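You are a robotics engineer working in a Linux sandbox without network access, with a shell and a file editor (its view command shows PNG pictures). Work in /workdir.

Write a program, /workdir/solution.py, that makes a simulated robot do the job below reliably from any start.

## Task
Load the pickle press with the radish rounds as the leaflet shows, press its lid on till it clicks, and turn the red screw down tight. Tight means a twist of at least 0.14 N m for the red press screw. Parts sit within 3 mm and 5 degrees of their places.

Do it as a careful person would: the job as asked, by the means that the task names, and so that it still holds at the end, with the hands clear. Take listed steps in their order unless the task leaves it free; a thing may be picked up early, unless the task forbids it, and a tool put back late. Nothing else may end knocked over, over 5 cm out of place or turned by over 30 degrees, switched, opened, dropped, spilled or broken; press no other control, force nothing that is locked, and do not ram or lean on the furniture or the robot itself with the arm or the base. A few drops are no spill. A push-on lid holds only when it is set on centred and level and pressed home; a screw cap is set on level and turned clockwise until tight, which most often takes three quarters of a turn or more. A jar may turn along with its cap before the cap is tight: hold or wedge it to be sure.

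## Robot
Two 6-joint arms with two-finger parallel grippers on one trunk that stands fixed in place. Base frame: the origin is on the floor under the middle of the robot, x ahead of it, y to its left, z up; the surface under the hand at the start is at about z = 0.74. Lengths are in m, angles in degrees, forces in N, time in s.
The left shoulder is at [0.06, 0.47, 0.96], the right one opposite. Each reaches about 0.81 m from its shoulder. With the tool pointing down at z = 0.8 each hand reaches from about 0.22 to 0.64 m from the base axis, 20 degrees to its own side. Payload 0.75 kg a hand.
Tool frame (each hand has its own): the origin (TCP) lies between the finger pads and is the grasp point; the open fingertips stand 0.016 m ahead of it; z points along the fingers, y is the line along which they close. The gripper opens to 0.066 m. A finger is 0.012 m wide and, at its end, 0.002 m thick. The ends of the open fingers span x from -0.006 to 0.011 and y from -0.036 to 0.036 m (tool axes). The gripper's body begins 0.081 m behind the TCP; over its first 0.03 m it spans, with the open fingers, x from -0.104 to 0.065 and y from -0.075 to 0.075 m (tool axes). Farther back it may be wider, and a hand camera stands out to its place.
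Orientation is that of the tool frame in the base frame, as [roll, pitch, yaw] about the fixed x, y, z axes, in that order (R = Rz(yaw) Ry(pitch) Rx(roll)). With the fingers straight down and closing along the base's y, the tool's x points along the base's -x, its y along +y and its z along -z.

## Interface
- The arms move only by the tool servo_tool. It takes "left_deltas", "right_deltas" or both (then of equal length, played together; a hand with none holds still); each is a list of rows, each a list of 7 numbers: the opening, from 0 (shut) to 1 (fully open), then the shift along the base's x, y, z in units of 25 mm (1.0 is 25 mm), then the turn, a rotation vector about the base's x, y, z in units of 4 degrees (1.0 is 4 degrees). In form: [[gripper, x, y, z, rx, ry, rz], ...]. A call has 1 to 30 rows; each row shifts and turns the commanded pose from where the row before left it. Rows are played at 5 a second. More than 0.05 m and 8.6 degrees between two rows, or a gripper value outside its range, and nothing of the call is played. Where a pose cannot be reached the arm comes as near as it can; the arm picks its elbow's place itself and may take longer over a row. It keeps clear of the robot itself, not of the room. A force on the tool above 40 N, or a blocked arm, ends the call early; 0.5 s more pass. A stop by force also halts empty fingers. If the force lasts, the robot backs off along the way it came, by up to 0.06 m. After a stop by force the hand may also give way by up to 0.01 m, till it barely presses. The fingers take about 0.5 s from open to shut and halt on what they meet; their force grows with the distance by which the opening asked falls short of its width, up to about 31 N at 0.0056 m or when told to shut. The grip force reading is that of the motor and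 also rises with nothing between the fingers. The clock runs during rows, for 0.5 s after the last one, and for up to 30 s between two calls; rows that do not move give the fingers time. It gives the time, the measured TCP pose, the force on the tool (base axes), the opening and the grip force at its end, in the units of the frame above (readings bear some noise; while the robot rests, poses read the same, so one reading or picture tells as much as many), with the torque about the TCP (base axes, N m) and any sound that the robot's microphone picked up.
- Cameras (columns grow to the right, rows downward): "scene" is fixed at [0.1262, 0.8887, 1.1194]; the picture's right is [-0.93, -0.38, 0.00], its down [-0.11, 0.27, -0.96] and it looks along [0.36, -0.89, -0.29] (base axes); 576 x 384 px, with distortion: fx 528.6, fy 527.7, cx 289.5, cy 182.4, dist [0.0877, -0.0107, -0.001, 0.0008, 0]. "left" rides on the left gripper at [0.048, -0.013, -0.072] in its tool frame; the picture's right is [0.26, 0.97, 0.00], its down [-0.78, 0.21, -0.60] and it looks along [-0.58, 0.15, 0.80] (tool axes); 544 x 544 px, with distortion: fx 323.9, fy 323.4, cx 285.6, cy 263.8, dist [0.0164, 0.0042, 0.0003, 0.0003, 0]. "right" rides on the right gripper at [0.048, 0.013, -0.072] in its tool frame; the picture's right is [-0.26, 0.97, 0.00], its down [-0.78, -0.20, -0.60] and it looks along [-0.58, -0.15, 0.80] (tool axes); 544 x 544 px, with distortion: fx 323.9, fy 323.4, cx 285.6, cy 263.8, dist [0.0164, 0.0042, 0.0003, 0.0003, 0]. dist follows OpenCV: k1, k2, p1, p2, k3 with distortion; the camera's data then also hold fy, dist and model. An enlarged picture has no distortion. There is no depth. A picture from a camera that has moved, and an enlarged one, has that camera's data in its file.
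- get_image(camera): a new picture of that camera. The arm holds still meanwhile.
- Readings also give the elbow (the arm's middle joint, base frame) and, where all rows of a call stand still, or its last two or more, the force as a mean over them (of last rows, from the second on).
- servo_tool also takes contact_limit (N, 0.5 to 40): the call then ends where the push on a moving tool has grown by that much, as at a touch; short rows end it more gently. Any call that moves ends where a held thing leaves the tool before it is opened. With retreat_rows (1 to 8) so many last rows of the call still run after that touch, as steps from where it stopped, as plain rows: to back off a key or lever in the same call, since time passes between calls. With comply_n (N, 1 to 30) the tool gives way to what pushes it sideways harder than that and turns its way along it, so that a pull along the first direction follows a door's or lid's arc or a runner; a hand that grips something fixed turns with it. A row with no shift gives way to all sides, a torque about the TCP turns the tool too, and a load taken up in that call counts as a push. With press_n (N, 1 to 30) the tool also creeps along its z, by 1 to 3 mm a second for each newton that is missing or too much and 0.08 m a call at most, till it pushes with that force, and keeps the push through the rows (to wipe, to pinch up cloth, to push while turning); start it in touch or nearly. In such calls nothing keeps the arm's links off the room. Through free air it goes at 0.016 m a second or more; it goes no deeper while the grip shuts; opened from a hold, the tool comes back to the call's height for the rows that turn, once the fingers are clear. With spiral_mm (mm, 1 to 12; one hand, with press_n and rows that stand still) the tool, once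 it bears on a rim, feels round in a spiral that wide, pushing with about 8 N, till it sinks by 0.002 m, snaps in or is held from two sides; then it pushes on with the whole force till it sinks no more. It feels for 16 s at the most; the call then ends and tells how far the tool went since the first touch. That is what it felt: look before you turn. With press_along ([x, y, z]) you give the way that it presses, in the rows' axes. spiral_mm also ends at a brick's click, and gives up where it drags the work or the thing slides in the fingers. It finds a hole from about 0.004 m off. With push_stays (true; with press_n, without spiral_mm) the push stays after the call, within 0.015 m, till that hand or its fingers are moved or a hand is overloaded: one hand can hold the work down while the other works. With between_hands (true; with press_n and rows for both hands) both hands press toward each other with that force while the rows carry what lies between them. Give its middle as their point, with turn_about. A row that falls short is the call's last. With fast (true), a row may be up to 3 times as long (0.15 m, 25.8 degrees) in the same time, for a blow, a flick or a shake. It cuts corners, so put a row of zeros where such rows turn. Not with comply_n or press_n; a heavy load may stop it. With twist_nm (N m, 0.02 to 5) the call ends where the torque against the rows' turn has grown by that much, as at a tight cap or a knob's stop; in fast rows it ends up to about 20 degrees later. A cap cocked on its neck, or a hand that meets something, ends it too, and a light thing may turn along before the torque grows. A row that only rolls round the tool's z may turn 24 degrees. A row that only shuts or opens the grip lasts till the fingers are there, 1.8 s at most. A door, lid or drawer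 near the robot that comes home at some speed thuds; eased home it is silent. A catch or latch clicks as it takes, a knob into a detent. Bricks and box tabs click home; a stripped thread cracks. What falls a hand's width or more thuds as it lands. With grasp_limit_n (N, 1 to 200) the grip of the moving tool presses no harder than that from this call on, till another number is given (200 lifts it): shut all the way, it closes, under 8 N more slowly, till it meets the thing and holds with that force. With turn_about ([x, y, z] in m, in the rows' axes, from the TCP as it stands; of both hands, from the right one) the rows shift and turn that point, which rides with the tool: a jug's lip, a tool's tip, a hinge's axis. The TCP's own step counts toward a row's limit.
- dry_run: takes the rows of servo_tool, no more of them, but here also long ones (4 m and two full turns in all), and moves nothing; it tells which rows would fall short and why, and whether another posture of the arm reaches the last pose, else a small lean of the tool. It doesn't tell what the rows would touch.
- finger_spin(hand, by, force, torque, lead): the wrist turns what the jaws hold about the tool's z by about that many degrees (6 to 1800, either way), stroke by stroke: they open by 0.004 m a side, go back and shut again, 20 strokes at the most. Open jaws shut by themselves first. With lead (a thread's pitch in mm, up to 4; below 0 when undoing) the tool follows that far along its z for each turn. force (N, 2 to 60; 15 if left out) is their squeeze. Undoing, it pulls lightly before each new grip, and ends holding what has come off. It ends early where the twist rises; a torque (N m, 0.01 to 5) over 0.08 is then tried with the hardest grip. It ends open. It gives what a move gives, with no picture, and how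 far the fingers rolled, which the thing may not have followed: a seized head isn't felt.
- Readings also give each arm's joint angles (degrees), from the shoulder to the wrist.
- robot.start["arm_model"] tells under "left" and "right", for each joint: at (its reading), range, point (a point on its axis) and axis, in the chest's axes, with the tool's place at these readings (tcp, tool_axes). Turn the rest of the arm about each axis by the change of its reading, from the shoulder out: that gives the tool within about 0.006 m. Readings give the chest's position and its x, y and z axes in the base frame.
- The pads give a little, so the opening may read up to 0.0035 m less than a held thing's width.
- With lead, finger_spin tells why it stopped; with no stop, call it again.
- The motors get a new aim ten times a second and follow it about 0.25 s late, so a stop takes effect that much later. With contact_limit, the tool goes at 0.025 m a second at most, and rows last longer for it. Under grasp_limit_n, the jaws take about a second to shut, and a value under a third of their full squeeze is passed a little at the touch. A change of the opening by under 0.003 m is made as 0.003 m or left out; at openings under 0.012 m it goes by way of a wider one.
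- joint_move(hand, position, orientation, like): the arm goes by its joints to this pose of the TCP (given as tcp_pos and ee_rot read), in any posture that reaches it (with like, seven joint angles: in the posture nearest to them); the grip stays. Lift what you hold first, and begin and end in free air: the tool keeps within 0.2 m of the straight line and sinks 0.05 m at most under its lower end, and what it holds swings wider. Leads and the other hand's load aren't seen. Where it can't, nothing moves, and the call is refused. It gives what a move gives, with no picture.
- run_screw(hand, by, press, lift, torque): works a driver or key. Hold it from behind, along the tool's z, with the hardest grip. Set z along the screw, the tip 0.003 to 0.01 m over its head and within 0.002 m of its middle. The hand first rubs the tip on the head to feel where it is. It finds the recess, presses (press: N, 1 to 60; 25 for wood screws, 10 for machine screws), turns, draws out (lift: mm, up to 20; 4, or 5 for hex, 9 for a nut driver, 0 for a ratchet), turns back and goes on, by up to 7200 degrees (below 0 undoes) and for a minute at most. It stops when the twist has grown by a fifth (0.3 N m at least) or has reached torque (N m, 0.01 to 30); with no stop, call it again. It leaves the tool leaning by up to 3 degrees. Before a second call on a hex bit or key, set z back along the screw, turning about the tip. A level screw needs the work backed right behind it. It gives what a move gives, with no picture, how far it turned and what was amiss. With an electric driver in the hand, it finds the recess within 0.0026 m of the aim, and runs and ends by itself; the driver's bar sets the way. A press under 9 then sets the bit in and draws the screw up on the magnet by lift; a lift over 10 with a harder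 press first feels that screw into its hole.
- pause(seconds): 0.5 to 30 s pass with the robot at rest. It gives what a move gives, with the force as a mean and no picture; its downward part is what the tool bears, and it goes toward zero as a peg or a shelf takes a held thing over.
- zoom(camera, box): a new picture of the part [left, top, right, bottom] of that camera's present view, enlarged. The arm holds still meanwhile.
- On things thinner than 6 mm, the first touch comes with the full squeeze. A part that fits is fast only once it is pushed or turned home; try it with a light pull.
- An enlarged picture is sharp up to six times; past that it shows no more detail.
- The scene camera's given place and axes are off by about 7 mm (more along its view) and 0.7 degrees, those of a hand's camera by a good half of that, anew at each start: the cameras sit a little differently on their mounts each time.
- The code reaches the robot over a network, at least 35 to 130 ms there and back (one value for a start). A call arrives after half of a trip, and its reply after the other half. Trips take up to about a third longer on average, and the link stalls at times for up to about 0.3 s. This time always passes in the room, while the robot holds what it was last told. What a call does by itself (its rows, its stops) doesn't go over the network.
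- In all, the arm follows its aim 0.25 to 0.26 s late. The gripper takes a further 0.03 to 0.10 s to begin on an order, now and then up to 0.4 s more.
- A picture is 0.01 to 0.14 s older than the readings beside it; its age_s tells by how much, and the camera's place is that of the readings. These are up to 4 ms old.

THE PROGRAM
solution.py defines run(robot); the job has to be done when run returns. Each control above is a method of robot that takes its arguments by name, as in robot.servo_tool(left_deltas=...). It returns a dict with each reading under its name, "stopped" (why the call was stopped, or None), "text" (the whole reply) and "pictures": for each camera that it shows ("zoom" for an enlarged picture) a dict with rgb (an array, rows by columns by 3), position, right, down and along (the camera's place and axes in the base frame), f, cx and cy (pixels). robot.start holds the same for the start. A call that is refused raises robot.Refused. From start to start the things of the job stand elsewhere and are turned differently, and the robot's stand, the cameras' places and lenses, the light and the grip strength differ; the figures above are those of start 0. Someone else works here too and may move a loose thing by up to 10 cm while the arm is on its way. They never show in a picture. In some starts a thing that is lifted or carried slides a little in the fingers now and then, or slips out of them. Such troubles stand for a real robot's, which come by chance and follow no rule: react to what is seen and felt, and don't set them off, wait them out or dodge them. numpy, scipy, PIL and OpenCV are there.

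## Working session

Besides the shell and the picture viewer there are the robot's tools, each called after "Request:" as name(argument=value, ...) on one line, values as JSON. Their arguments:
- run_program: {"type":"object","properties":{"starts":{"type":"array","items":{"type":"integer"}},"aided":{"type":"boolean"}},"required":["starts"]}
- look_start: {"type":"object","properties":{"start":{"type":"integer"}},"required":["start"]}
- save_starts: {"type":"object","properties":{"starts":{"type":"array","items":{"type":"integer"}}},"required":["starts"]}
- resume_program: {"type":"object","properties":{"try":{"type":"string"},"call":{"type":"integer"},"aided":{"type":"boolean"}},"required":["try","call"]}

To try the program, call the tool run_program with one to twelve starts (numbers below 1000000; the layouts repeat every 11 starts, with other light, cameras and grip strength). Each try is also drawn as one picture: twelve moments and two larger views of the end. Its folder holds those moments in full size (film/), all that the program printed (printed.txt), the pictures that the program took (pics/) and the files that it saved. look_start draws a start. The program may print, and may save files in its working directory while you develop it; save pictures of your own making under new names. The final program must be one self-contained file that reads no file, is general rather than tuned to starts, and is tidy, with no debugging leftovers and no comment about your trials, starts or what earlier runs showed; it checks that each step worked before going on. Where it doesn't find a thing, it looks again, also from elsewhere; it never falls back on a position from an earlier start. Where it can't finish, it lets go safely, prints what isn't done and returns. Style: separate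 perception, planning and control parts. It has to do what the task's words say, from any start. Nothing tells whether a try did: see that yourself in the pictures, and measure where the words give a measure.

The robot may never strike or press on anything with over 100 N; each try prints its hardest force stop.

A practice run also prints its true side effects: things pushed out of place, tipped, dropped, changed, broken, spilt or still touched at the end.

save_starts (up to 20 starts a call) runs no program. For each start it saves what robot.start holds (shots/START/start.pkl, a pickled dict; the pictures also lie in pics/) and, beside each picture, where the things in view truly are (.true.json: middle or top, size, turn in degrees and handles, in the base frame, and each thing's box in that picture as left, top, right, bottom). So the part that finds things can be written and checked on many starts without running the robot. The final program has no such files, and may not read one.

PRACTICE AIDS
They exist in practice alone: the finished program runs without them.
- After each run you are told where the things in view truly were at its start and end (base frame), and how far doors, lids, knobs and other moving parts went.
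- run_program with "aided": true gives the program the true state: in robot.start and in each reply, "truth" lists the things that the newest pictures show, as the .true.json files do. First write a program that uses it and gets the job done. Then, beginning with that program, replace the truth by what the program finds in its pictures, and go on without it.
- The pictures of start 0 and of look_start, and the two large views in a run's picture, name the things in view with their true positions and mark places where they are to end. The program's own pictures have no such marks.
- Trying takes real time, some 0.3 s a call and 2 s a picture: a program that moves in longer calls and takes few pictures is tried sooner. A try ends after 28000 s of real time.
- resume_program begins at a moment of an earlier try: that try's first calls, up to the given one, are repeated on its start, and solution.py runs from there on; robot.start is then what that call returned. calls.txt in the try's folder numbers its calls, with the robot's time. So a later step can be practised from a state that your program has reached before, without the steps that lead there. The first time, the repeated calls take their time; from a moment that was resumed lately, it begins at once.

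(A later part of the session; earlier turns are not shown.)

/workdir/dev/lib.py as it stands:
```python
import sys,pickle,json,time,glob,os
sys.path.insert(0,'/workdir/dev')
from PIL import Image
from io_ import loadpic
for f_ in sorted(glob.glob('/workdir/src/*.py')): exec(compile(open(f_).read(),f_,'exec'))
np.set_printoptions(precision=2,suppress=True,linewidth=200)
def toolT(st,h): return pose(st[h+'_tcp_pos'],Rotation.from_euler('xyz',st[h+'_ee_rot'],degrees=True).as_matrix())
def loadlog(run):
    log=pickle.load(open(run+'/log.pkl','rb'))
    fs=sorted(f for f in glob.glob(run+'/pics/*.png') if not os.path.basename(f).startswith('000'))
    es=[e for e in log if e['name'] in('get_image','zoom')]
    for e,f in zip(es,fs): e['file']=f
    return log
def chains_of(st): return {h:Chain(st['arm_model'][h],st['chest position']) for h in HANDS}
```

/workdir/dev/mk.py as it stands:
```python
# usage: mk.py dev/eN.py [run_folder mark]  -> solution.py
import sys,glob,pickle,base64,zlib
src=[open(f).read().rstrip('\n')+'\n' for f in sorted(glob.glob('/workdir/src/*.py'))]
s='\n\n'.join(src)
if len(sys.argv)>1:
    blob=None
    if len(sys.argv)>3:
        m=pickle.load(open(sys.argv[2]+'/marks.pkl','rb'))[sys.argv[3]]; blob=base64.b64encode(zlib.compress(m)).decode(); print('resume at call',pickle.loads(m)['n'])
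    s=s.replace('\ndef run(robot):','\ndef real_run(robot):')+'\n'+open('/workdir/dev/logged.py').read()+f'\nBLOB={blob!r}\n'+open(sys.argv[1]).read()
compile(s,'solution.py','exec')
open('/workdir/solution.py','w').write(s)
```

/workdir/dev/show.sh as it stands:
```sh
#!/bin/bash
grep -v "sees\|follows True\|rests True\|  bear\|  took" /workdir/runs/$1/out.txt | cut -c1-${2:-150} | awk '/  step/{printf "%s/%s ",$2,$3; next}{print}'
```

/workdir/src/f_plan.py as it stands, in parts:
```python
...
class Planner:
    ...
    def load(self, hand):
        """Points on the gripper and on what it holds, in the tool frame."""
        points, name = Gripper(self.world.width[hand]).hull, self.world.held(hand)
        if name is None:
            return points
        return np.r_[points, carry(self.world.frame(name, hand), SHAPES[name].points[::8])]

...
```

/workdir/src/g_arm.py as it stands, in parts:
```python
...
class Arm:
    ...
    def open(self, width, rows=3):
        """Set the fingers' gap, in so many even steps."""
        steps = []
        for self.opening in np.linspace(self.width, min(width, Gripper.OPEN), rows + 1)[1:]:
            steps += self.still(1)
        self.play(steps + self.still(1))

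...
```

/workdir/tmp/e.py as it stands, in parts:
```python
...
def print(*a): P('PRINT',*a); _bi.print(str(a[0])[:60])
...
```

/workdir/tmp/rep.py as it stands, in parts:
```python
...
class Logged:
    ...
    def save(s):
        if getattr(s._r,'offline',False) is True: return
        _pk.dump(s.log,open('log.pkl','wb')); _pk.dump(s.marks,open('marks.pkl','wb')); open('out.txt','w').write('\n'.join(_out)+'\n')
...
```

Request:
run_program(starts=[163,165,166,168], aided=true)

```text
start 163: the program ran to its end; ended at 1098 s after 556 calls; force stops 0; side effects: none; picture: runs/043_start163/film.png
truly, at the start (base frame, m): pickle press tub middle [0.454, 0.149, 0.773], turned -90.0 degrees; drain rack middle [0.305, 0.178, 0.753], turned -85.0 degrees; pressure plate middle [0.294, 0.315, 0.751], turned -96.0 degrees; radish round middle [0.308, 0.049, 0.759], turned 173.0 degrees; radish round middle [0.382, -0.003, 0.756], turned 103.0 degrees; radish round middle [0.626, 0.146, 0.751], turned -80.0 degrees; radish round middle [0.602, 0.052, 0.751], turned -97.0 degrees; pickle press lid middle [0.448, 0.297, 0.757], turned -94.0 degrees; red press screw middle [0.506, 0.034, 0.769], turned 161.0 degrees; steel tea infuser middle [0.283, -0.08, 0.762], turned -90.0 degrees; tea ball middle [0.353, -0.08, 0.751], turned -90.0 degrees; blue guest cup middle [0.423, -0.08, 0.773], turned -90.0 degrees; radish dish middle [0.401, 0.032, 0.744], turned -92.0 degrees; wooden saucer middle [0.523, -0.08, 0.746], turned -90.0 degrees; pink napkin middle [0.367, -0.28, 0.746], its own corners [[0.253, -0.189, 0.744], [0.266, -0.433, 0.753], [0.369, -0.206, 0.745], [0.502, -0.174, 0.744]], 66% lying open; screw holder middle [0.565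, 0.22, 0.755], turned -90.0 degrees
truly, at the end (base frame, m): pickle press tub middle [0.456, 0.154, 0.773], turned -92.0 degrees; drain rack middle [0.456, 0.153, 0.756], turned -92.0 degrees; pressure plate middle [0.457, 0.153, 0.783], turned -92.0 degrees; radish round middle [0.429, 0.181, 0.761], turned 177.0 degrees; radish round middle [0.482, 0.125, 0.761], turned -67.0 degrees; radish round middle [0.427, 0.125, 0.761], turned 150.0 degrees; pickle press lid middle [0.456, 0.154, 0.816], turned -92.0 degrees; red press screw middle [0.456, 0.154, 0.823], turned -2.0 degrees; pink napkin middle [0.367, -0.28, 0.746], its own corners [[0.253, -0.189, 0.744], [0.266, -0.433, 0.753], [0.369, -0.206, 0.745], [0.502, -0.174, 0.744]], 66% lying open; steel tea infuser middle [0.283, -0.08, 0.762], turned -90.0 degrees; tea ball middle [0.353, -0.08, 0.751], turned -90.0 degrees; screw holder middle [0.565, 0.22, 0.755], turned -90.0 degrees; blue guest cup middle [0.423, -0.08, 0.773], turned -90.0 degrees
the lid slipped out of the fingers; trying again
the screw slipped out of the fingers; trying again
The press is loaded, its lid has clicked and the screw is ti

start 165: the program ran to its end; ended at 1198 s after 558 calls; force stops 0; side effects: none; picture: runs/043_start165/film.png
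truly, at the start (base frame, m): pickle press tub middle [0.442, 0.082, 0.773], turned -90.0 degrees; drain rack middle [0.31, 0.095, 0.753], turned -88.0 degrees; pressure plate middle [0.314, 0.222, 0.751], turned -88.0 degrees; radish round middle [0.35, -0.068, 0.755], turned -105.0 degrees; radish round middle [0.576, 0.023, 0.751], turned 79.0 degrees; radish round middle [0.408, -0.05, 0.759], turned -90.0 degrees; radish round middle [0.58, -0.048, 0.751], turned 79.0 degrees; pickle press lid middle [0.455, 0.261, 0.757], turned -86.0 degrees; red press screw middle [0.598, 0.239, 0.761], turned 84.0 degrees; steel tea infuser middle [0.283, -0.13, 0.762], turned -90.0 degrees; blue guest cup middle [0.423, -0.13, 0.773], turned -90.0 degrees; tea ball middle [0.353, -0.13, 0.751], turned -90.0 degrees; radish dish middle [0.395, -0.025, 0.744], turned -90.0 degrees; wooden saucer middle [0.523, -0.13, 0.746], turned -90.0 degrees; pink napkin middle [0.367, -0.33, 0.746], its own corners [[0.253, -0.239, 0.744], [0.266, -0.483, 0.753], [0.369, -0.256, 0.745], [0.502, -0.224, 0.744]], 66% lying open; blue cup lid middle [0.62, -0.16, 0.755], turned -90.0 degrees
truly, at the end (base frame, m): pickle press tub middle [0.438, 0.081, 0.773], turned -91.0 degrees; drain rack middle [0.439, 0.08, 0.756], turned -91.0 degrees; pressure plate middle [0.439, 0.081, 0.783], turned -91.0 degrees; radish round middle [0.467, 0.108, 0.761], turned -26.0 degrees; radish round middle [0.41, 0.053, 0.761], turned -59.0 degrees; radish round middle [0.412, 0.109, 0.761], turned 179.0 degrees; pickle press lid middle [0.438, 0.081, 0.816], turned 179.0 degrees; red press screw middle [0.438, 0.081, 0.823], turned -1.0 degrees; pink napkin middle [0.367, -0.33, 0.746], its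 own corners [[0.253, -0.239, 0.744], [0.266, -0.483, 0.753], [0.369, -0.256, 0.745], [0.502, -0.224, 0.744]], 66% lying open; steel tea infuser middle [0.283, -0.13, 0.762], turned -90.0 degrees; tea ball middle [0.353, -0.13, 0.751], turned -90.0 degrees; blue guest cup middle [0.423, -0.13, 0.773], turned -90.0 degrees
the rack is not where it was; trying again
the lid slipped out of the fingers; trying again
the screw slipped out of the fingers; trying again
The press is loaded, its lid has clicked and the screw is ti

start 166: the program ran to its end; ended at 1140 s after 540 calls; force stops 0; side effects: none; picture: runs/043_start166/film.png
truly, at the start (base frame, m): pickle press tub middle [0.446, -0.045, 0.773], turned -94.0 degrees; drain rack middle [0.291, -0.037, 0.753], turned -94.0 degrees; pressure plate middle [0.29, 0.115, 0.751], turned -91.0 degrees; radish round middle [0.269, -0.178, 0.757], turned -29.0 degrees; radish round middle [0.377, -0.164, 0.759], turned -92.0 degrees; radish round middle [0.479, -0.181, 0.759], turned 114.0 degrees; radish round middle [0.56, -0.192, 0.755], turned -51.0 degrees; pickle press lid middle [0.45, 0.114, 0.757], turned -79.0 degrees; red press screw middle [0.609, -0.101, 0.761], turned 30.0 degrees; blue guest cup middle [0.423, -0.28, 0.773], turned -90.0 degrees; radish dish middle [0.412, -0.165, 0.744], turned -92.0 degrees; steel tea infuser middle [0.283, -0.28, 0.762], turned -90.0 degrees; tea ball middle [0.353, -0.28, 0.751], turned -90.0 degrees; wooden saucer middle [0.523, -0.28, 0.746], turned -90.0 degrees; blue cup lid middle [0.62, -0.31, 0.755], turned -90.0 degrees; screw holder middle [0.565, 0.02, 0.755], turned -90.0 degrees
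truly, at the end (base frame, m): pickle press tub middle [0.454, -0.036, 0.773], turned -98.0 degrees; drain rack middle [0.454, -0.035, 0.756], turned -98.0 degrees; pressure plate middle [0.455, -0.036, 0.783], turned -98.0 degrees; radish round middle [0.43, -0.005, 0.761], turned -103.0 degrees; radish round middle [0.422, -0.058, 0.761], turned 1.0 degrees; radish round middle [0.485, -0.012, 0.761], turned -39.0 degrees; pickle press lid middle [0.454, -0.036, 0.816], turned -8.0 degrees; red press screw middle [0.454, -0.036, 0.823], turned -68.0 degrees; steel tea infuser middle [0.283, -0.28, 0.762], turned -90.0 degrees; pink napkin middle [0.367, -0.48, 0.746], its own corners [[0.253, -0.389, 0.744], [0.267, -0.633, 0.753], [0.369, -0.406, 0.745], [0.502, -0.374, 0.744]], 66% lying open; tea ball middle [0.353, -0.28, 0.751], turned -90.0 degrees; blue guest cup middle [0.423, -0.28, 0.773], turned -90.0 degrees; wooden saucer middle [0.523, -0.28, 0.746], turned -90.0 degrees; radish dish middle [0.412, -0.165, 0.744], turned -92.0 degrees
the rack is not where it was; trying again
the radish 3 slipped out of the fingers; trying again
the lid slipped out of the fingers; trying again
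the screw slipped out of the fingers; trying again
The press is loaded, its lid has clicked and the screw is ti

start 168: the program ran to its end; ended at 1027 s after 511 calls; force stops 0; side effects: none; picture: runs/043_start168/film.png
truly, at the start (base frame, m): pickle press tub middle [0.449, 0.044, 0.773], turned -88.0 degrees; drain rack middle [0.298, 0.035, 0.753], turned -81.0 degrees; pressure plate middle [0.304, 0.199, 0.751], turned 167.0 degrees; radish round middle [0.273, -0.114, 0.757], turned 139.0 degrees; radish round middle [0.367, -0.078, 0.759], turned -88.0 degrees; radish round middle [0.529, -0.056, 0.759], turned 107.0 degrees; radish round middle [0.608, 0.203, 0.751], turned -8.0 degrees; pickle press lid middle [0.453, 0.193, 0.757], turned -90.0 degrees; red press screw middle [0.638, 0.07, 0.761], turned -177.0 degrees; steel tea infuser middle [0.283, -0.18, 0.762], turned -90.0 degrees; blue guest cup middle [0.423, -0.18, 0.773], turned -90.0 degrees; tea ball middle [0.353, -0.18, 0.751], turned -90.0 degrees; radish dish middle [0.401, -0.076, 0.744], turned -88.0 degrees; wooden saucer middle [0.523, -0.18, 0.746], turned -90.0 degrees; screw holder middle [0.565, 0.12, 0.755], turned -90.0 degrees; pink napkin middle [0.367, -0.38, 0.746], its own corners [[0.253, -0.289, 0.744], [0.266, -0.533, 0.753], [0.369, -0.306, 0.745], [0.502, -0.274, 0.744]], 66% lying open
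truly, at the end (base frame, m): pickle press tub middle [0.451, 0.047, 0.773], turned -92.0 degrees; drain rack middle [0.451, 0.046, 0.756], turned -92.0 degrees; pressure plate middle [0.45, 0.046, 0.783], turned 178.0 degrees; radish round middle [0.477, 0.074, 0.761], turned -104.0 degrees; radish round middle [0.423, 0.077, 0.761], turned 47.0 degrees; pickle press lid middle [0.451, 0.047, 0.816], turned -92.0 degrees; red press screw middle [0.451, 0.047, 0.823], turned 164.0 degrees; pink napkin middle [0.367, -0.38, 0.746], its own corners [[0.253, -0.289, 0.744], [0.266, -0.533, 0.753], [0.369, -0.306, 0.745], [0.502, -0.274, 0.744]], 66% lying open; steel tea infuser middle [0.283, -0.18, 0.762], turned -90.0 degrees; tea ball middle [0.353, -0.18, 0.751], turned -90.0 degrees; blue guest cup middle [0.423, -0.18, 0.773], turned -90.0 degrees; wooden saucer middle [0.523, -0.18, 0.746], turned -90.0 degrees; radish dish middle [0.401, -0.076, 0.744], turned -88.0 degrees
the screw slipped out of the fingers; trying again
The press is loaded, its lid has clicked and the screw is ti
```

```bash
cd /workdir && python3 - <<'E'
import json,glob
for s in range(11):
    d={}
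    for f in glob.glob(f'shots/{s}/pics/*.true.json'):
        j=json.load(open(f))
        if s==0 and 'scene' in f: print(type(j), (j if isinstance(j,list) else j.get('things',j))[:2] if isinstance(j,list) else list(j.keys()))
        for t in (j if isinstance(j,list) else j['things']):
            d[t['name']]=t
    print(s,[(n[-5:],d[n].get('yaw')) for n in('pickle press tub','drain rack','pressure plate','pickle press lid') if n in d])
E
```

```text
<class 'dict'> ['time_s', 'things']
0 [('s tub', -90.0), (' rack', -88.0), ('plate', -88.0), ('s lid', -86.0)]
1 [('s tub', -94.0), (' rack', -94.0), ('plate', -91.0), ('s lid', -79.0)]
2 [('s tub', -84.0), (' rack', -90.0), ('plate', 165.0), ('s lid', -96.0)]
3 [('s tub', -88.0), (' rack', -81.0), ('plate', 167.0), ('s lid', -90.0)]
4 [('s tub', -90.0), (' rack', -95.0), ('plate', -4.0), ('s lid', 176.0)]
5 [('s tub', -90.0), (' rack', -80.0), ('plate', -99.0), ('s lid', -92.0)]
6 [('s tub', -91.0), (' rack', -90.0), ('plate', -88.0), ('s lid', -87.0)]
7 [('s tub', -6.0), (' rack', 11.0), ('plate', -92.0), ('s lid', -89.0)]
8 [('s tub', -90.0), (' rack', -83.0), ('plate', -91.0), ('s lid', -92.0)]
9 [('s tub', -90.0), (' rack', -85.0), ('plate', -96.0), ('s lid', -94.0)]
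10 [('s tub', -90.0), (' rack', -92.0), ('plate', 162.0), ('s lid', -85.0)]
```

View /workdir/runs/043_start166/film.png

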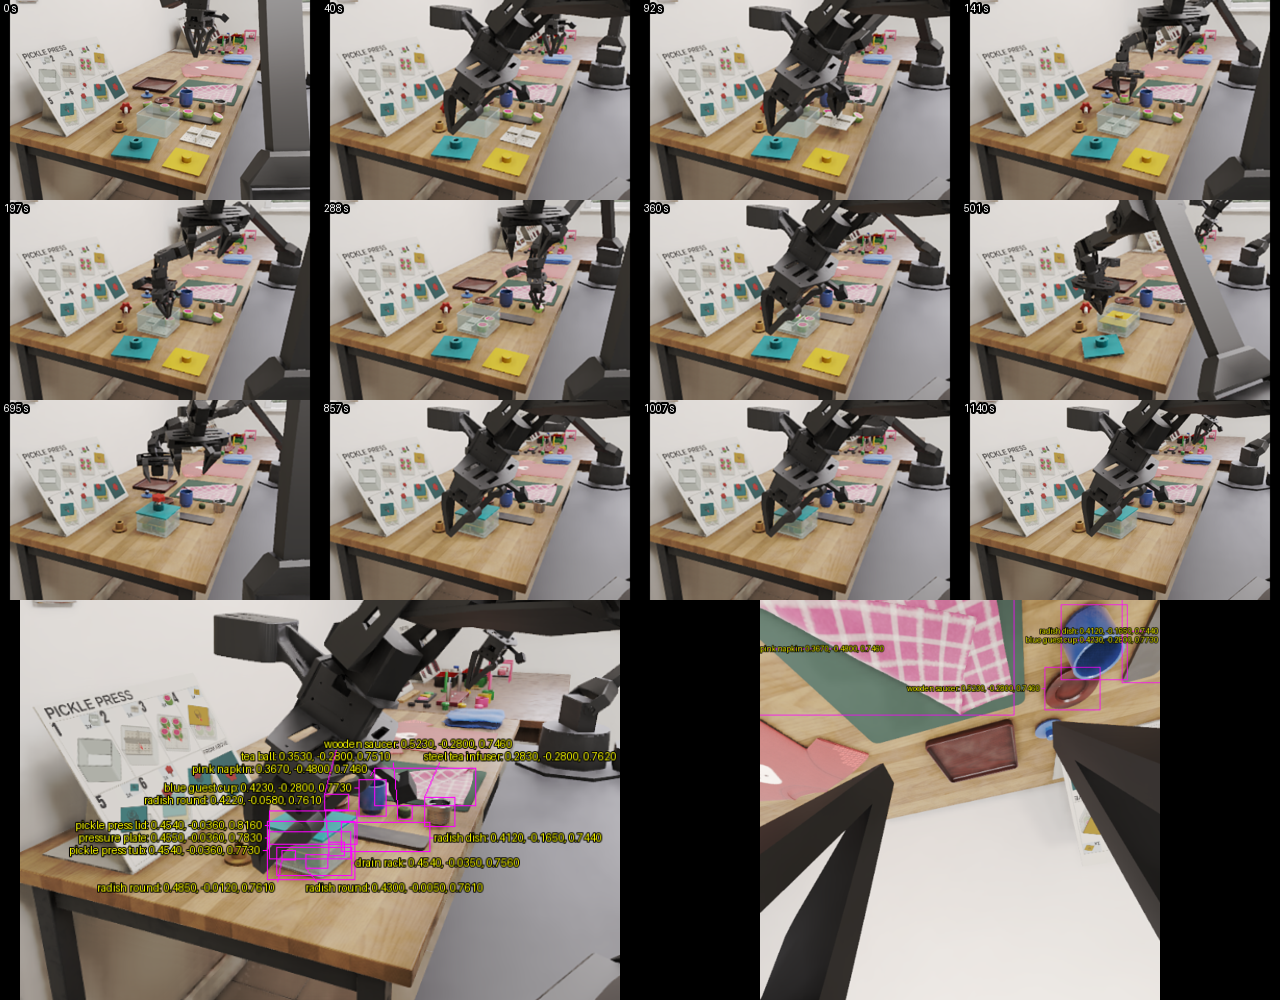

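```bash
cd /workdir && python3 - <<'E'
from PIL import Image
import glob
ims=[]
for s in range(11):
    f=glob.glob(f'shots/{s}/pics/*scene.png')[0]; im=Image.open(f).convert('RGB'); ims.append(im.crop((0,70,260,290)).resize((325,275),Image.LANCZOS))
M=Image.new('RGB',(325*4,275*3))
for k,im in enumerate(ims): M.paste(im,(k%4*325,k//4*275))
M.save('tmp/m.png')
E
```

```text
(no output)
```

View /workdir/tmp/m.png

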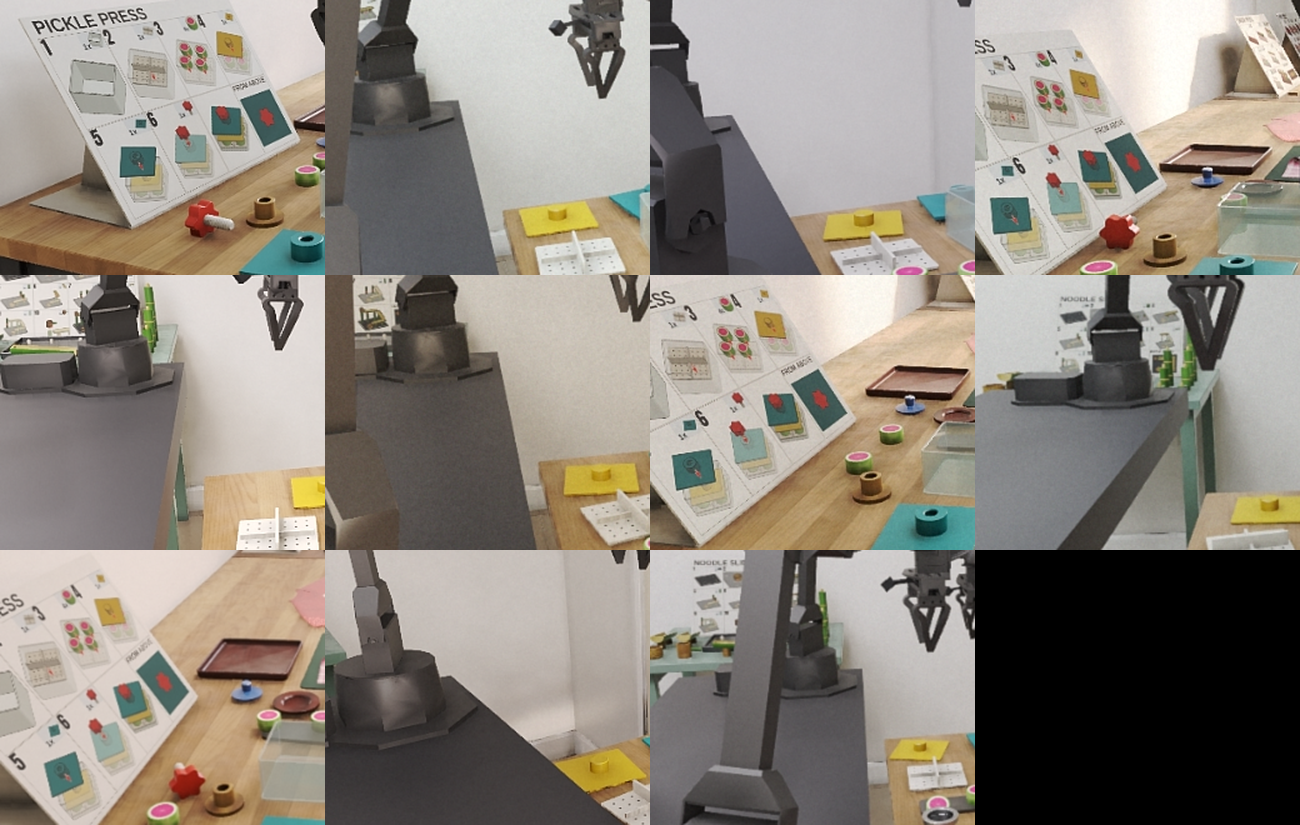

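```bash
cd /workdir && python3 - <<'E'
from PIL import Image
import glob
ims=[]
for s in (1,2,4,5,7,9,10):
    f=glob.glob(f'shots/{s}/pics/*scene.png')[0]; im=Image.open(f).convert('RGB'); ims.append(im.crop((316,70,576,290)).resize((325,275),Image.LANCZOS))
M=Image.new('RGB',(325*4,275*2))
for k,im in enumerate(ims): M.paste(im,(k%4*325,k//4*275))
M.save('tmp/m.png')
E
export OMP_NUM_THREADS=1; cat dev/fin.py | head -30; python3 dev/fin.py runs/043_start16* 2>&1 | tail; python3 dev/drags.py runs/043_start16* runs/042_start164 2>&1 | tail -20
```

```text
# usage: fin.py runs...  dithered true radish misses (aided): early and late in the tightening; from tub and from rack
exec(open('/workdir/dev/lib.py').read())
import re
for run in sys.argv[1:]:
    log=pickle.load(open(run+'/log.pkl','rb')); out=open(run+'/out.txt').read()
    m=re.findall(r'MARK tighten screw call (\d+)',out)
    if not m: print(run,'no tightening'); continue
    a=int(m[0]); rows=[]
    for e in log[a:]:
        tr=lambda n:[t for t in e.get('truth',[]) if t['name']==n]
        if not tr('pickle press tub'): continue
        t=tr('pickle press tub')[0]; c=np.array(t['centre']); y0=t['yaw'] if not rows else y0; R=rz((wrap(y0,90)+t['yaw']-y0)*DEG)[:2,:2]; row=np.full((5,2),np.nan)
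        for r in tr('radish round'):
            p=(np.array(r['centre'])-c)[:2]@R/MM; row[int((p>0)@[1,2])]=p-28*np.sign(p)
        for r in tr('drain rack'): row[4]=(np.array(r['centre'])-c)[:2]@R/MM
        rows.append(row)
    rows=np.array(rows); A,B=np.nanmean(rows[:45],0),np.nanmean(rows[-55:],0)
    n=lambda v:np.linalg.norm(v,axis=-1)
    print(run[-3:],'early',np.round(n(A[:4]),1),'late',np.round(n(B[:4]),1),'from rack',np.round(n(B[:4]-B[4]),1),'shift',np.round((B-A)[:4].mean(0),1),'rack',np.round(A[4],1),np.round(B[4],1),'drags',out.count('DRAG'))
163 early [1.3 0.7 2.  0.4] late [2.  0.7 2.2 0.1] from rack [1.1 1.3 1.3 0.8] shift [-0.2 -0.2] rack [ 0.6 -0.8] [ 0.4 -0.8] drags 3
165 early [0.9 1.6 1.4 0.6] late [0.8 1.7 1.2 0.7] from rack [0.4 0.5 1.3 0.6] shift [-0.1 -0. ] rack [ 0.7 -1.4] [ 0.5 -1. ] drags 3
166 early [1.3 0.5 0.9 0.6] late [1.2 0.4 1.  0.7] from rack [1.2 1.1 1.3 1.3] shift [-0.2 -0.2] rack [0.6 0.7] [0.6 0.5] drags 3
168 early [0.6 0.6 0.6 1.4] late [1.1 1.6 0.6 2.2] from rack [1.2 1.8 1.5 2.3] shift [-0.8 -0.1] rack [ 1. -1.] [ 0.2 -1. ] drags 2
163 71 l [ 1 -1] 0:3.2,-0.7 2:3.0,-0.7 6:4.6,0.4 8:4.7,0.4 10:3.3,-0.1 12:2.6,-0.0 14:0.5,-1.7 16:0.5,-1.7 18:0.1,-1.6 20:0.1,-1.4 22:0.4,-0.6 24:0.4,-0.5 26:0.1,-0.2 30:-0.5,-0.7 31:-0.5,-0.7
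163 128 l [-1 -1] 0:1.5,0.6 2:1.6,0.1 6:1.0,0.1 8:0.7,0.5 10:0.9,0.2 12:0.9,-0.2 14:1.1,-0.2 16:1.0,-0.3 18:-0.1,0.4 22:-0.5,0.9 23:-0.5,0.9
163 174 l [1 1] 0:2.4,1.1 2:2.3,1.1 4:2.3,1.1 8:4.1,-0.7 10:4.2,-0.7 12:2.9,-0.4 14:0.8,0.4 16:0.1,0.7 21:-0.1,0.9 22:-0.1,0.9
165 92 l [-1  1] 0:-3.1,0.7 2:-2.9,0.1 6:-2.5,0.2 8:-2.3,0.2 10:-2.5,0.1 12:-1.0,0.4 14:-0.9,0.4 16:-0.8,0.4 18:-0.5,0.2 22:-0.9,0.8 23:-0.9,0.8
165 153 l [-1 -1] 0:-0.1,3.0 2:-0.1,3.0 6:-1.5,4.5 8:-1.6,4.3 10:-0.5,1.6 12:-0.8,1.4 14:-0.9,1.4 16:-0.3,0.4 20:-0.2,0.9 21:-0.2,0.9
165 218 l [1 1] 0:0.3,1.7 2:0.2,1.7 6:-0.7,1.9 8:-0.9,2.1 10:-0.1,1.6 12:0.3,0.3 16:0.4,0.6 17:0.6,0.4
166 77 r [-1 -1] 0:-0.1,-2.8 2:0.0,-2.4 6:0.1,-1.9 8:-0.1,-1.9 10:0.5,-0.9 12:0.9,-0.1 14:0.8,0.0 16:0.8,0.2 18:0.5,0.2 22:0.3,-0.4 23:0.2,-0.2
166 156 r [ 1 -1] 0:1.8,-2.3 2:1.8,-2.2 6:2.0,-2.3 8:1.6,-1.9 10:-0.2,0.0 14:-0.2,0.1 15:-0.1,0.1
166 193 r [1 1] 0:2.0,0.1 2:2.1,0.3 6:2.6,0.3 8:2.5,0.3 10:2.1,-0.1 12:1.7,-0.5 14:1.6,-0.5 16:-0.1,-1.5 18:0.0,-0.8 22:0.1,-0.9 23:0.1,-0.9
168 68 l [ 1 -1] 0:0.4,-3.2 2:0.5,-2.9 4:0.5,-2.9 8:1.9,-2.0 10:1.9,-2.0 12:1.9,-1.9 14:1.8,-1.9 16:-1.4,-0.8 18:-1.3,-0.8 20:-0.8,-0.5 22:-0.7,-0.6 24:0.1,0.2 29:-0.9,-0.2 30:-0.9,-0.2
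168 176 l [-1 -1] 0:-0.5,2.8 2:-0.4,2.8 6:-0.8,3.0 8:0.0,1.9 10:0.6,0.9 12:0.6,0.8 14:0.5,0.5 16:0.6,-0.8 18:0.5,-0.5 22:0.6,0.2 23:0.3,0.6
164 196 l [ 1 -1] 0:1.1,3.1 2:1.1,3.2 4:1.1,3.2 8:2.6,4.9 10:2.8,5.0 12:2.6,4.5 14:1.1,2.7! 16:0.0,1.3! 18:-1.3,-0.1! 20:0.7,3.4 22:0.6,2.7 24:-0.5,1.3! 26:-1.2,0.2! 28:0.7,1.8 30:0.8,1.8 32:0.8,1.7 34:-0.4,0.2! 39:0.2,0.3 40:0.2,0.3
```

View /workdir/tmp/m.png

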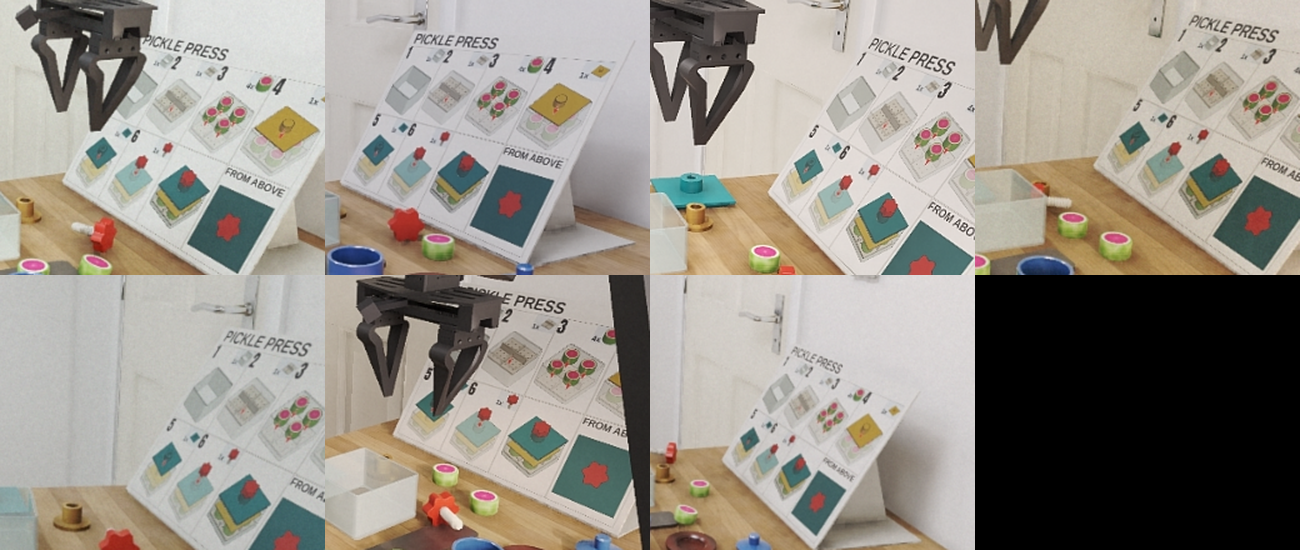

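```bash
cd /workdir; python3 dev/mk.py && awk 'length>100' solution.py | wc -l; python3 -m pyflakes solution.py 2>&1 | head; cat dev/t10.py; cat dev/moves.py | head -20
```

```text
0
python3.13: No module named pyflakes
# random moves of one part: planner feasibility and clearance to the true clutter
exec(open('/workdir/dev/t3.py').read().split("if __name__=='__main__':\n  for L")[0])
def clutter_of(L):
    out={}; ty=[t for t in truth(L) if 'tub' in t['name']][0]['centre']; sh=np.array([.05,-.05]) if L==7 else np.array([0,{0:.15,3:.1,8:.1,9:.2,10:.15}.get(L,0)])
    def cyl(c,r,h): return np.concatenate([np.c_[circle(q*MM,24)+c,np.full(24,TABLE+z*MM)] for z in np.linspace(h,2,5) for q in (r,r/2)])
    for n,c,prof in [('holder',(.565,.02),[(26,5),(14,30)]),('cup',(.423,-.28),[(30,66)]),('infuser',(.283,-.28),[(26,44)]),('ball',(.353,-.28),[(11,22)]),('saucer',(.523,-.28),[(38,12)]),('cuplid',(.62,-.31),[(28,8),(7,30)])]:
        out[n]=(np.array(c)+sh,prof[0][0],np.concatenate([cyl(np.array(c)+sh,r,h) for r,h in prof]))
    return out
def staged(L,part):
    w=world_of(L); pl=Planner(w); tub=w.frame('tub')
    turn=yaw_of(w.frame('rack','tub')); goals={'rack':tub@pose(LEVELS['rack']*UP,rz(turn-wrap(turn,np.pi/2)))}
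    goals.update({n:tub@pose([*q,LEVELS['radish']]) for n,q in zip(RADISHES,QUARTERS[[0,2,1,3]])}); goals.update({n:raised(tub,LEVELS[n]) for n in('plate','lid','screw')})
    for n,g in goals.items():
        if n==part: break
        if 'radish' in n and 'radish' in part: continue
        if 'radish' not in n: pl.vacant.append(w.frame(n)[:2,3])
        w.value[n]=g
    return w,pl,goals
def touch(w,cl,part,t):
    T=w.frame(part)@t.grasp; g=Gripper((t.grip.width+14)*MM)
    return min((g.distance(carry(inverse(T),p)).min()/MM,n) for n,(c,r,p) in cl.items())
if __name__=='__main__':
    part,N=sys.argv[1],int(sys.argv[2]); rng=np.random.default_rng(1); res=[]
    for L in range(11):
        cl=clutter_of(L); line=f'{L}: '
        for k in range(N):
            p=part if part!='radish' else RADISHES[2+k%2]
            w,pl,goals=staged(L,p); T=w.frame(p); R={'screw':30,'radish':22}.get(part,70)
            while k>(part=='radish'):
                d=rng.uniform(.04,.1)*rz(rng.uniform(0,7))[:2,0]; c=carry(T,[0,0,-.012*(part=='screw')])[:2]+d
                if c[0]<(.69 if L!=7 else .73)-.03*(R>30) and all(np.linalg.norm(c-a)>(r+R)*MM for a,r,_ in cl.values()) and np.linalg.norm(pl.obstacles(p)[:,:2]-c,axis=1).min()>R*MM:
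                    if part=='screw':
                        T=resting_poses('screw',c,0)[12*rng.integers(2)][0]; T=pose([*c,0],rz(rng.uniform(0,7)))@pose([*-c,0])@T; T[:2,3]+=c-carry(T,[0,0,-.012])[:2]
                    else: T=nudged(T,np.r_[d,0,0,0,rng.uniform(-.5,.5)])
                    w.value[p]=T; break
            t0=time.time(); t=pl.transfer(p,pl.arriving(p,raised(goals[p],.006*(part=='radish')))); gap,n=touch(w,cl,p,t)
            res.append((t.cost,gap,time.time()-t0))
            line+=f'{t.cost:.0f}'+(t.grip.kind[:2] if t.stop is not None else '')+(f'({T[0,3]:.2f},{T[1,3]:.2f})' if t.cost>15 else '')+(f'!{n}' if gap<1 and t.cost<99 else '')+' '
        print(line,flush=True)
    res=np.array(res); print('inf',np.isinf(res[:,0]).mean(),'touch',((res[:,1]<1)&np.isfinite(res[:,0])).mean(),'time',res[:,2].mean(),res[:,2].max())
exec(open('/workdir/dev/lib.py').read())
import re,glob
for run in sorted(sum([glob.glob(a) for a in sys.argv[1:]],[])):
    log=pickle.load(open(run+'/log.pkl','rb')); last={}; prev=None; out=open(run+'/out.txt').read()
    for e in log:
        if 'truth' not in e: continue
        if e['name']=='servo_tool' and 'grasp_limit_n' in e['args']: pass
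        by=collections.defaultdict(list)
        for t in e['truth']:
            if t.get('centre'): by[t['name']].append(t)
        for n,ts in by.items():
            old=last.get(n,[])
            for t in ts:
                c=np.array(t['centre'])
                if old and e['n']>17 and len(ts)==len(old):
                    o=min(old,key=lambda o:np.linalg.norm(np.array(o['centre'])-c)) if len(ts)==1 else None
                    if o is None:
                        gone=[o for o in old if min(np.linalg.norm(np.array(o['centre'])-x['centre']) for x in ts)>0.012]
                        if len(gone)!=1 or min(np.linalg.norm(np.array(o['centre'])-c) for o in old)<0.012: continue
                        o=gone[0]
```

Request:
run_program(starts=[169,170])

```text
start 169: the program ran to its end; ended at 932 s after 459 calls; force stops 0; side effects: none; picture: runs/044_start169/film.png
truly, at the start (base frame, m): pickle press tub middle [0.453, -0.055, 0.773], turned -90.0 degrees; drain rack middle [0.314, -0.051, 0.753], turned -95.0 degrees; pressure plate middle [0.401, 0.082, 0.751], turned -3.0 degrees; radish round middle [0.281, -0.158, 0.759], turned -94.0 degrees; radish round middle [0.35, -0.162, 0.759], turned -94.0 degrees; radish round middle [0.465, -0.189, 0.759], turned -97.0 degrees; radish round middle [0.613, -0.119, 0.751], turned 125.0 degrees; pickle press lid middle [0.593, 0.125, 0.757], turned 176.0 degrees; red press screw middle [0.622, -0.21, 0.761], turned -108.0 degrees; blue guest cup middle [0.423, -0.28, 0.773], turned -90.0 degrees; steel tea infuser middle [0.283, -0.28, 0.762], turned -90.0 degrees; tea ball middle [0.353, -0.28, 0.751], turned -90.0 degrees; radish dish middle [0.384, -0.164, 0.744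], turned -94.0 degrees; wooden saucer middle [0.523, -0.28, 0.746], turned -90.0 degrees; pink napkin middle [0.367, -0.48, 0.746], its own corners [[0.253, -0.389, 0.744], [0.267, -0.633, 0.753], [0.369, -0.406, 0.745], [0.502, -0.374, 0.744]], 66% lying open; blue cup lid middle [0.62, -0.31, 0.755], turned -90.0 degrees
truly, at the end (base frame, m): pickle press tub middle [0.452, -0.049, 0.773], turned -93.0 degrees; drain rack middle [0.453, -0.048, 0.756], turned -93.0 degrees; pressure plate middle [0.453, -0.05, 0.783], turned -3.0 degrees; radish round middle [0.424, -0.076, 0.761], turned 150.0 degrees; radish round middle [0.481, -0.077, 0.761], turned 84.0 degrees; pickle press lid middle [0.452, -0.049, 0.816], turned 178.0 degrees; red press screw middle [0.452, -0.049, 0.823], turned 43.0 degrees; steel tea infuser middle [0.283, -0.28, 0.762], turned -90.0 degrees; pink napkin middle [0.367, -0.48, 0.746], its own corners [[0.253, -0.389, 0.744], [0.267, -0.633, 0.753], [0.369, -0.406, 0.745], [0.502, -0.374, 0.744]], 66% lying open; tea ball middle [0.353, -0.28, 0.751], turned -90.0 degrees; blue guest cup middle [0.423, -0.28, 0.773], turned -90.0 degrees; radish dish middle [0.384, -0.164, 0.744], turned -94.0 degrees; wooden saucer middle [0.523, -0.28, 0.746], turned -90.0 degrees
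The press is loaded, its lid has clicked and the screw is tight.

start 170: the program ran to its end; ended at 1037 s after 508 calls; force stops 0; side effects: none; picture: runs/044_start170/film.png
truly, at the start (base frame, m): pickle press tub middle [0.453, -0.055, 0.773], turned -90.0 degrees; drain rack middle [0.312, -0.057, 0.753], turned -80.0 degrees; pressure plate middle [0.297, 0.082, 0.751], turned -99.0 degrees; radish round middle [0.317, -0.179, 0.759], turned 179.0 degrees; radish round middle [0.383, -0.182, 0.759], turned -9.0 degrees; radish round middle [0.56, -0.09, 0.751], turned 122.0 degrees; radish round middle [0.582, -0.16, 0.751], turned 82.0 degrees; pickle press lid middle [0.442, 0.088, 0.757], turned -92.0 degrees; red press screw middle [0.558, -0.029, 0.761], turned -121.0 degrees; steel tea infuser middle [0.283, -0.28, 0.762], turned -90.0 degrees; blue guest cup middle [0.423, -0.28, 0.773], turned -90.0 degrees; tea ball middle [0.353, -0.28, 0.751], turned -90.0 degrees; radish dish middle [0.378, -0.178, 0.744], turned -84.0 degrees; wooden saucer middle [0.523, -0.28, 0.746], turned -90.0 degrees; screw holder middle [0.565, 0.02, 0.755], turned -90.0 degrees; pink napkin middle [0.367, -0.48, 0.746], its own corners [[0.253, -0.389, 0.744], [0.266, -0.633, 0.753], [0.369, -0.406, 0.745], [0.502, -0.374, 0.744]], 66% lying open
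truly, at the end (base frame, m): pickle press tub middle [0.451, -0.055, 0.773], turned -93.0 degrees; drain rack middle [0.45, -0.054, 0.756], turned -93.0 degrees; pressure plate middle [0.45, -0.053, 0.783], turned 177.0 degrees; radish round middle [0.423, -0.026, 0.761], turned 174.0 degrees; radish round middle [0.478, -0.029, 0.761], turned -74.0 degrees; radish round middle [0.42, -0.081, 0.761], turned 109.0 degrees; pickle press lid middle [0.451, -0.055, 0.816], turned 177.0 degrees; red press screw middle [0.451, -0.055, 0.823], turned -137.0 degrees; steel tea infuser middle [0.283, -0.28, 0.762], turned -90.0 degrees; pink napkin middle [0.367, -0.48, 0.746], its own corners [[0.253, -0.389, 0.744], [0.266, -0.633, 0.753], [0.369, -0.406, 0.745], [0.502, -0.374, 0.744]], 66% lying open; tea ball middle [0.353, -0.28, 0.751], turned -90.0 degrees; blue guest cup middle [0.423, -0.28, 0.773], turned -90.0 degrees; radish dish middle [0.378, -0.178, 0.744], turned -84.0 degrees; wooden saucer middle [0.523, -0.28, 0.746], turned -90.0 degrees; blue cup lid middle [0.62, -0.31, 0.755], turned -90.0 degrees
the right arm was stopped: right hand out of reach, approached as far as the arm can; trying again
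The press is loaded, its lid has clicked and the screw is tight.
```

```bash
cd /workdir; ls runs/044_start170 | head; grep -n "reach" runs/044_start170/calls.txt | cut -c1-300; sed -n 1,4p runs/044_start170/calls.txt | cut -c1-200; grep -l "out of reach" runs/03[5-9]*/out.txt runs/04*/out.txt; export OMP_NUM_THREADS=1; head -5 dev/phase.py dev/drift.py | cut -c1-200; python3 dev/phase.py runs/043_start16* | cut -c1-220
```

```text
calls.txt
film
film.png
pics
printed.txt
solution.py
1 5.0 s servo_tool
2 8.3 s servo_tool
3 8.4 s get_image
4 8.4 s get_image
runs/038_start140/out.txt
==> dev/phase.py <==
exec(open('/workdir/dev/lib.py').read())
import re
tot=collections.defaultdict(lambda:np.zeros(5))
for run in sys.argv[1:]:
    log=pickle.load(open(run+'/log.pkl','rb')); out=open(run+'/out.txt').read()

==> dev/drift.py <==
# usage: drift.py runs...   true radish/rack places in the tub at the marks (aided runs)
exec(open('/workdir/dev/lib.py').read())
import re
for run in sys.argv[1:]:
    log=pickle.load(open(run+'/log.pkl','rb')); out=open(run+'/out.txt').read(); print(run)
163 tub [3. 4.] rad [-1.  -0.3] step:[ 2 -1][-0.2  0.5] roll:[0 2][-1.   0.3] unbear:[0 3][-0.  -1.5]
165 tub [-3. -1.] rad [0.8 0.2] shut:[-6  0][3.3 0.3] step:[3 0][-2.5 -0.3] roll:[ 0 -2][0.  1.3]
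166 tub [ 7. 10.] rad [-0.   0.7] shut:[-2  1][ 0.8 -1. ] step:[4 3][-1.3  0.5] roll:[6 6][-0.3  0.8] unbear:[-1 -2][1. 1.]
168 tub [3. 4.] rad [-1.3  0.5] shut:[-3  3][-1.5  1. ] roll:[1 3][-1.3 -2.2] unbear:[3 0][0.  1.5]
phase n tub-along tub-abs rad-along rad-world-along
back [34.  0.  0.  0.  0.]
approach [196.   0.   0.   0.   0.]
other [36.  0.  0.  0.  0.]
shut [96.   9.  51.8  4.   3.4]
bear [34.   0.6  3.  -1.1 -0.8]
step [201.    2.1  14.4  -2.8   0. ]
roll [105.   13.6  22.2   2.4   7.4]
unbear [32.   0.9 13.2  1.6 -4. ]
open [32.  -0.8  1.  -0.2 -0.6]
lift [32.  0.  0.  0.  0.]
```

```bash
cd /workdir && export OMP_NUM_THREADS=1; dev/show.sh 038_start140 260 | grep -B8 -A6 "out of reach" | head -40; python3 dev/drift.py runs/043_start16[38] | cut -c1-200
```

```text
MARK lay_out screw call 215
MARK insert lid call 215
[215] TAKE lid 0.1 left lid head -50 vert 5 
[241]   inspect {'lid': True} [array([-0. ,  0. , 59.9, -0.1,  0. ,  0.2])]
MARK press_lid lid call 241
  [250] servo_tool {'heard': 'snap'}
MARK stand_screw screw call 252
[252] TAKE screw 3.6 left screw head 90 vert 35 
  [276] servo_tool {'left hand out of reach, approached as far as the arm can': 'row 2 (row 2: the arm would meet the other arm; short by 0.01 m and 0.0 degrees)'}
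[277]   follows False [-1.1  0.2 12.6 -0.2 -0.   0.2]
  [290] servo_tool {'left hand out of reach, approached as far as the arm can': 'row 3 (row 3: the arm would meet the other arm; short by 0.007 m and 0.0 degrees)'}
PRINT the left arm was stopped: left hand out of reach, approached as far as the arm can; trying again
[290] LET_GO
  [292] servo_tool {'left hand out of reach, approached as far as the arm can': 'row 1 (row 1: the arm would meet the other arm; short by 0.011 m and 0.0 degrees)'}
[292] TAKE screw 0.2 left screw head -150 vert 10 
[320]   inspect {'screw': True} [array([ -0.1,  -0. , 107.3,   0.1,  -0.3, 119.4])]
MARK tighten screw call 320
-134.1/0.18 -132.5/0.12 -130.9/0.14 -129.7/0.19 [341]   roll 285 155 None 0.16 [7.6, -6.0, 23.9] z 107.4 tub [461.9  46.7  -0.4]
[341]   stroke False 155 0.16
-142.7/0.14 -141.3/0.16 -139.7/0.14 -138.2/0.13 [357]   roll 293 155 None 0.17 [-7.2, 9.3, 18.6] z 106.2 tub [462.1  46.2  -0.5]
runs/043_start163
  check 220 -0.0 -0.0 | -0.0 -2.0 | -0.0 -1.0 | -1.0  0.0 |  0.0 -1.0 |    .    .  max 2.0
  lay_o 245 -0.0 -0.0 | -0.0 -2.0 | -0.0 -1.0 | -1.0  0.0 |  0.0 -1.0 |  1.0  0.0  max 2.0
  press 287 -0.0 -0.0 | -0.0 -2.0 | -0.0 -2.0 | -1.0  0.0 |  0.0 -2.0 |  1.0 -1.0  max 2.0
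  stand 296 -0.0 -0.0 |  1.0 -2.0 | -0.0 -2.0 | -1.0  0.0 |  0.0 -2.0 |  1.0 -1.0  max 2.2
  tight 338  1.0 -0.0 |  1.0 -2.0 |  1.0 -1.0 | -0.0  0.0 |  1.0 -1.0 |  1.0  0.0  max 2.2
  end   556  0.0 -0.0 |  0.1 -2.0 |  0.0 -2.0 | -1.0 -0.1 |  0.0 -1.0 |  0.0  0.0  max 2.0
runs/043_start168
  check 202 -2.5 -0.4 | -0.5  0.5 | -0.5 -0.5 | -0.5 -0.5 |  1.0 -1.0 |    .    .  max 2.6
  lay_o 229 -1.0 -0.9 | -0.0  1.0 | -1.0 -0.0 | -1.0  0.0 |  1.0 -1.0 | -0.0 -1.0  max 1.4
  press 255 -1.5 -0.5 |  0.5  0.5 |  0.5 -0.5 | -0.5  0.5 |  1.0 -1.0 | -0.0 -1.0  max 1.6
  stand 264 -1.5 -0.5 |  0.5  0.5 |  0.5 -0.5 |  0.5 -0.5 |  2.0 -1.0 | -0.0 -1.0  max 1.6
  tight 310 -1.5 -0.5 |  0.5  0.5 | -0.5 -0.5 | -0.5 -0.5 |  1.0 -1.0 | -0.0 -1.0  max 1.6
  end   511 -1.5 -0.5 | -0.5  0.5 | -1.5 -0.5 | -1.5 -0.5 |  0.0 -1.0 | -1.0 -1.0  max 1.6
```

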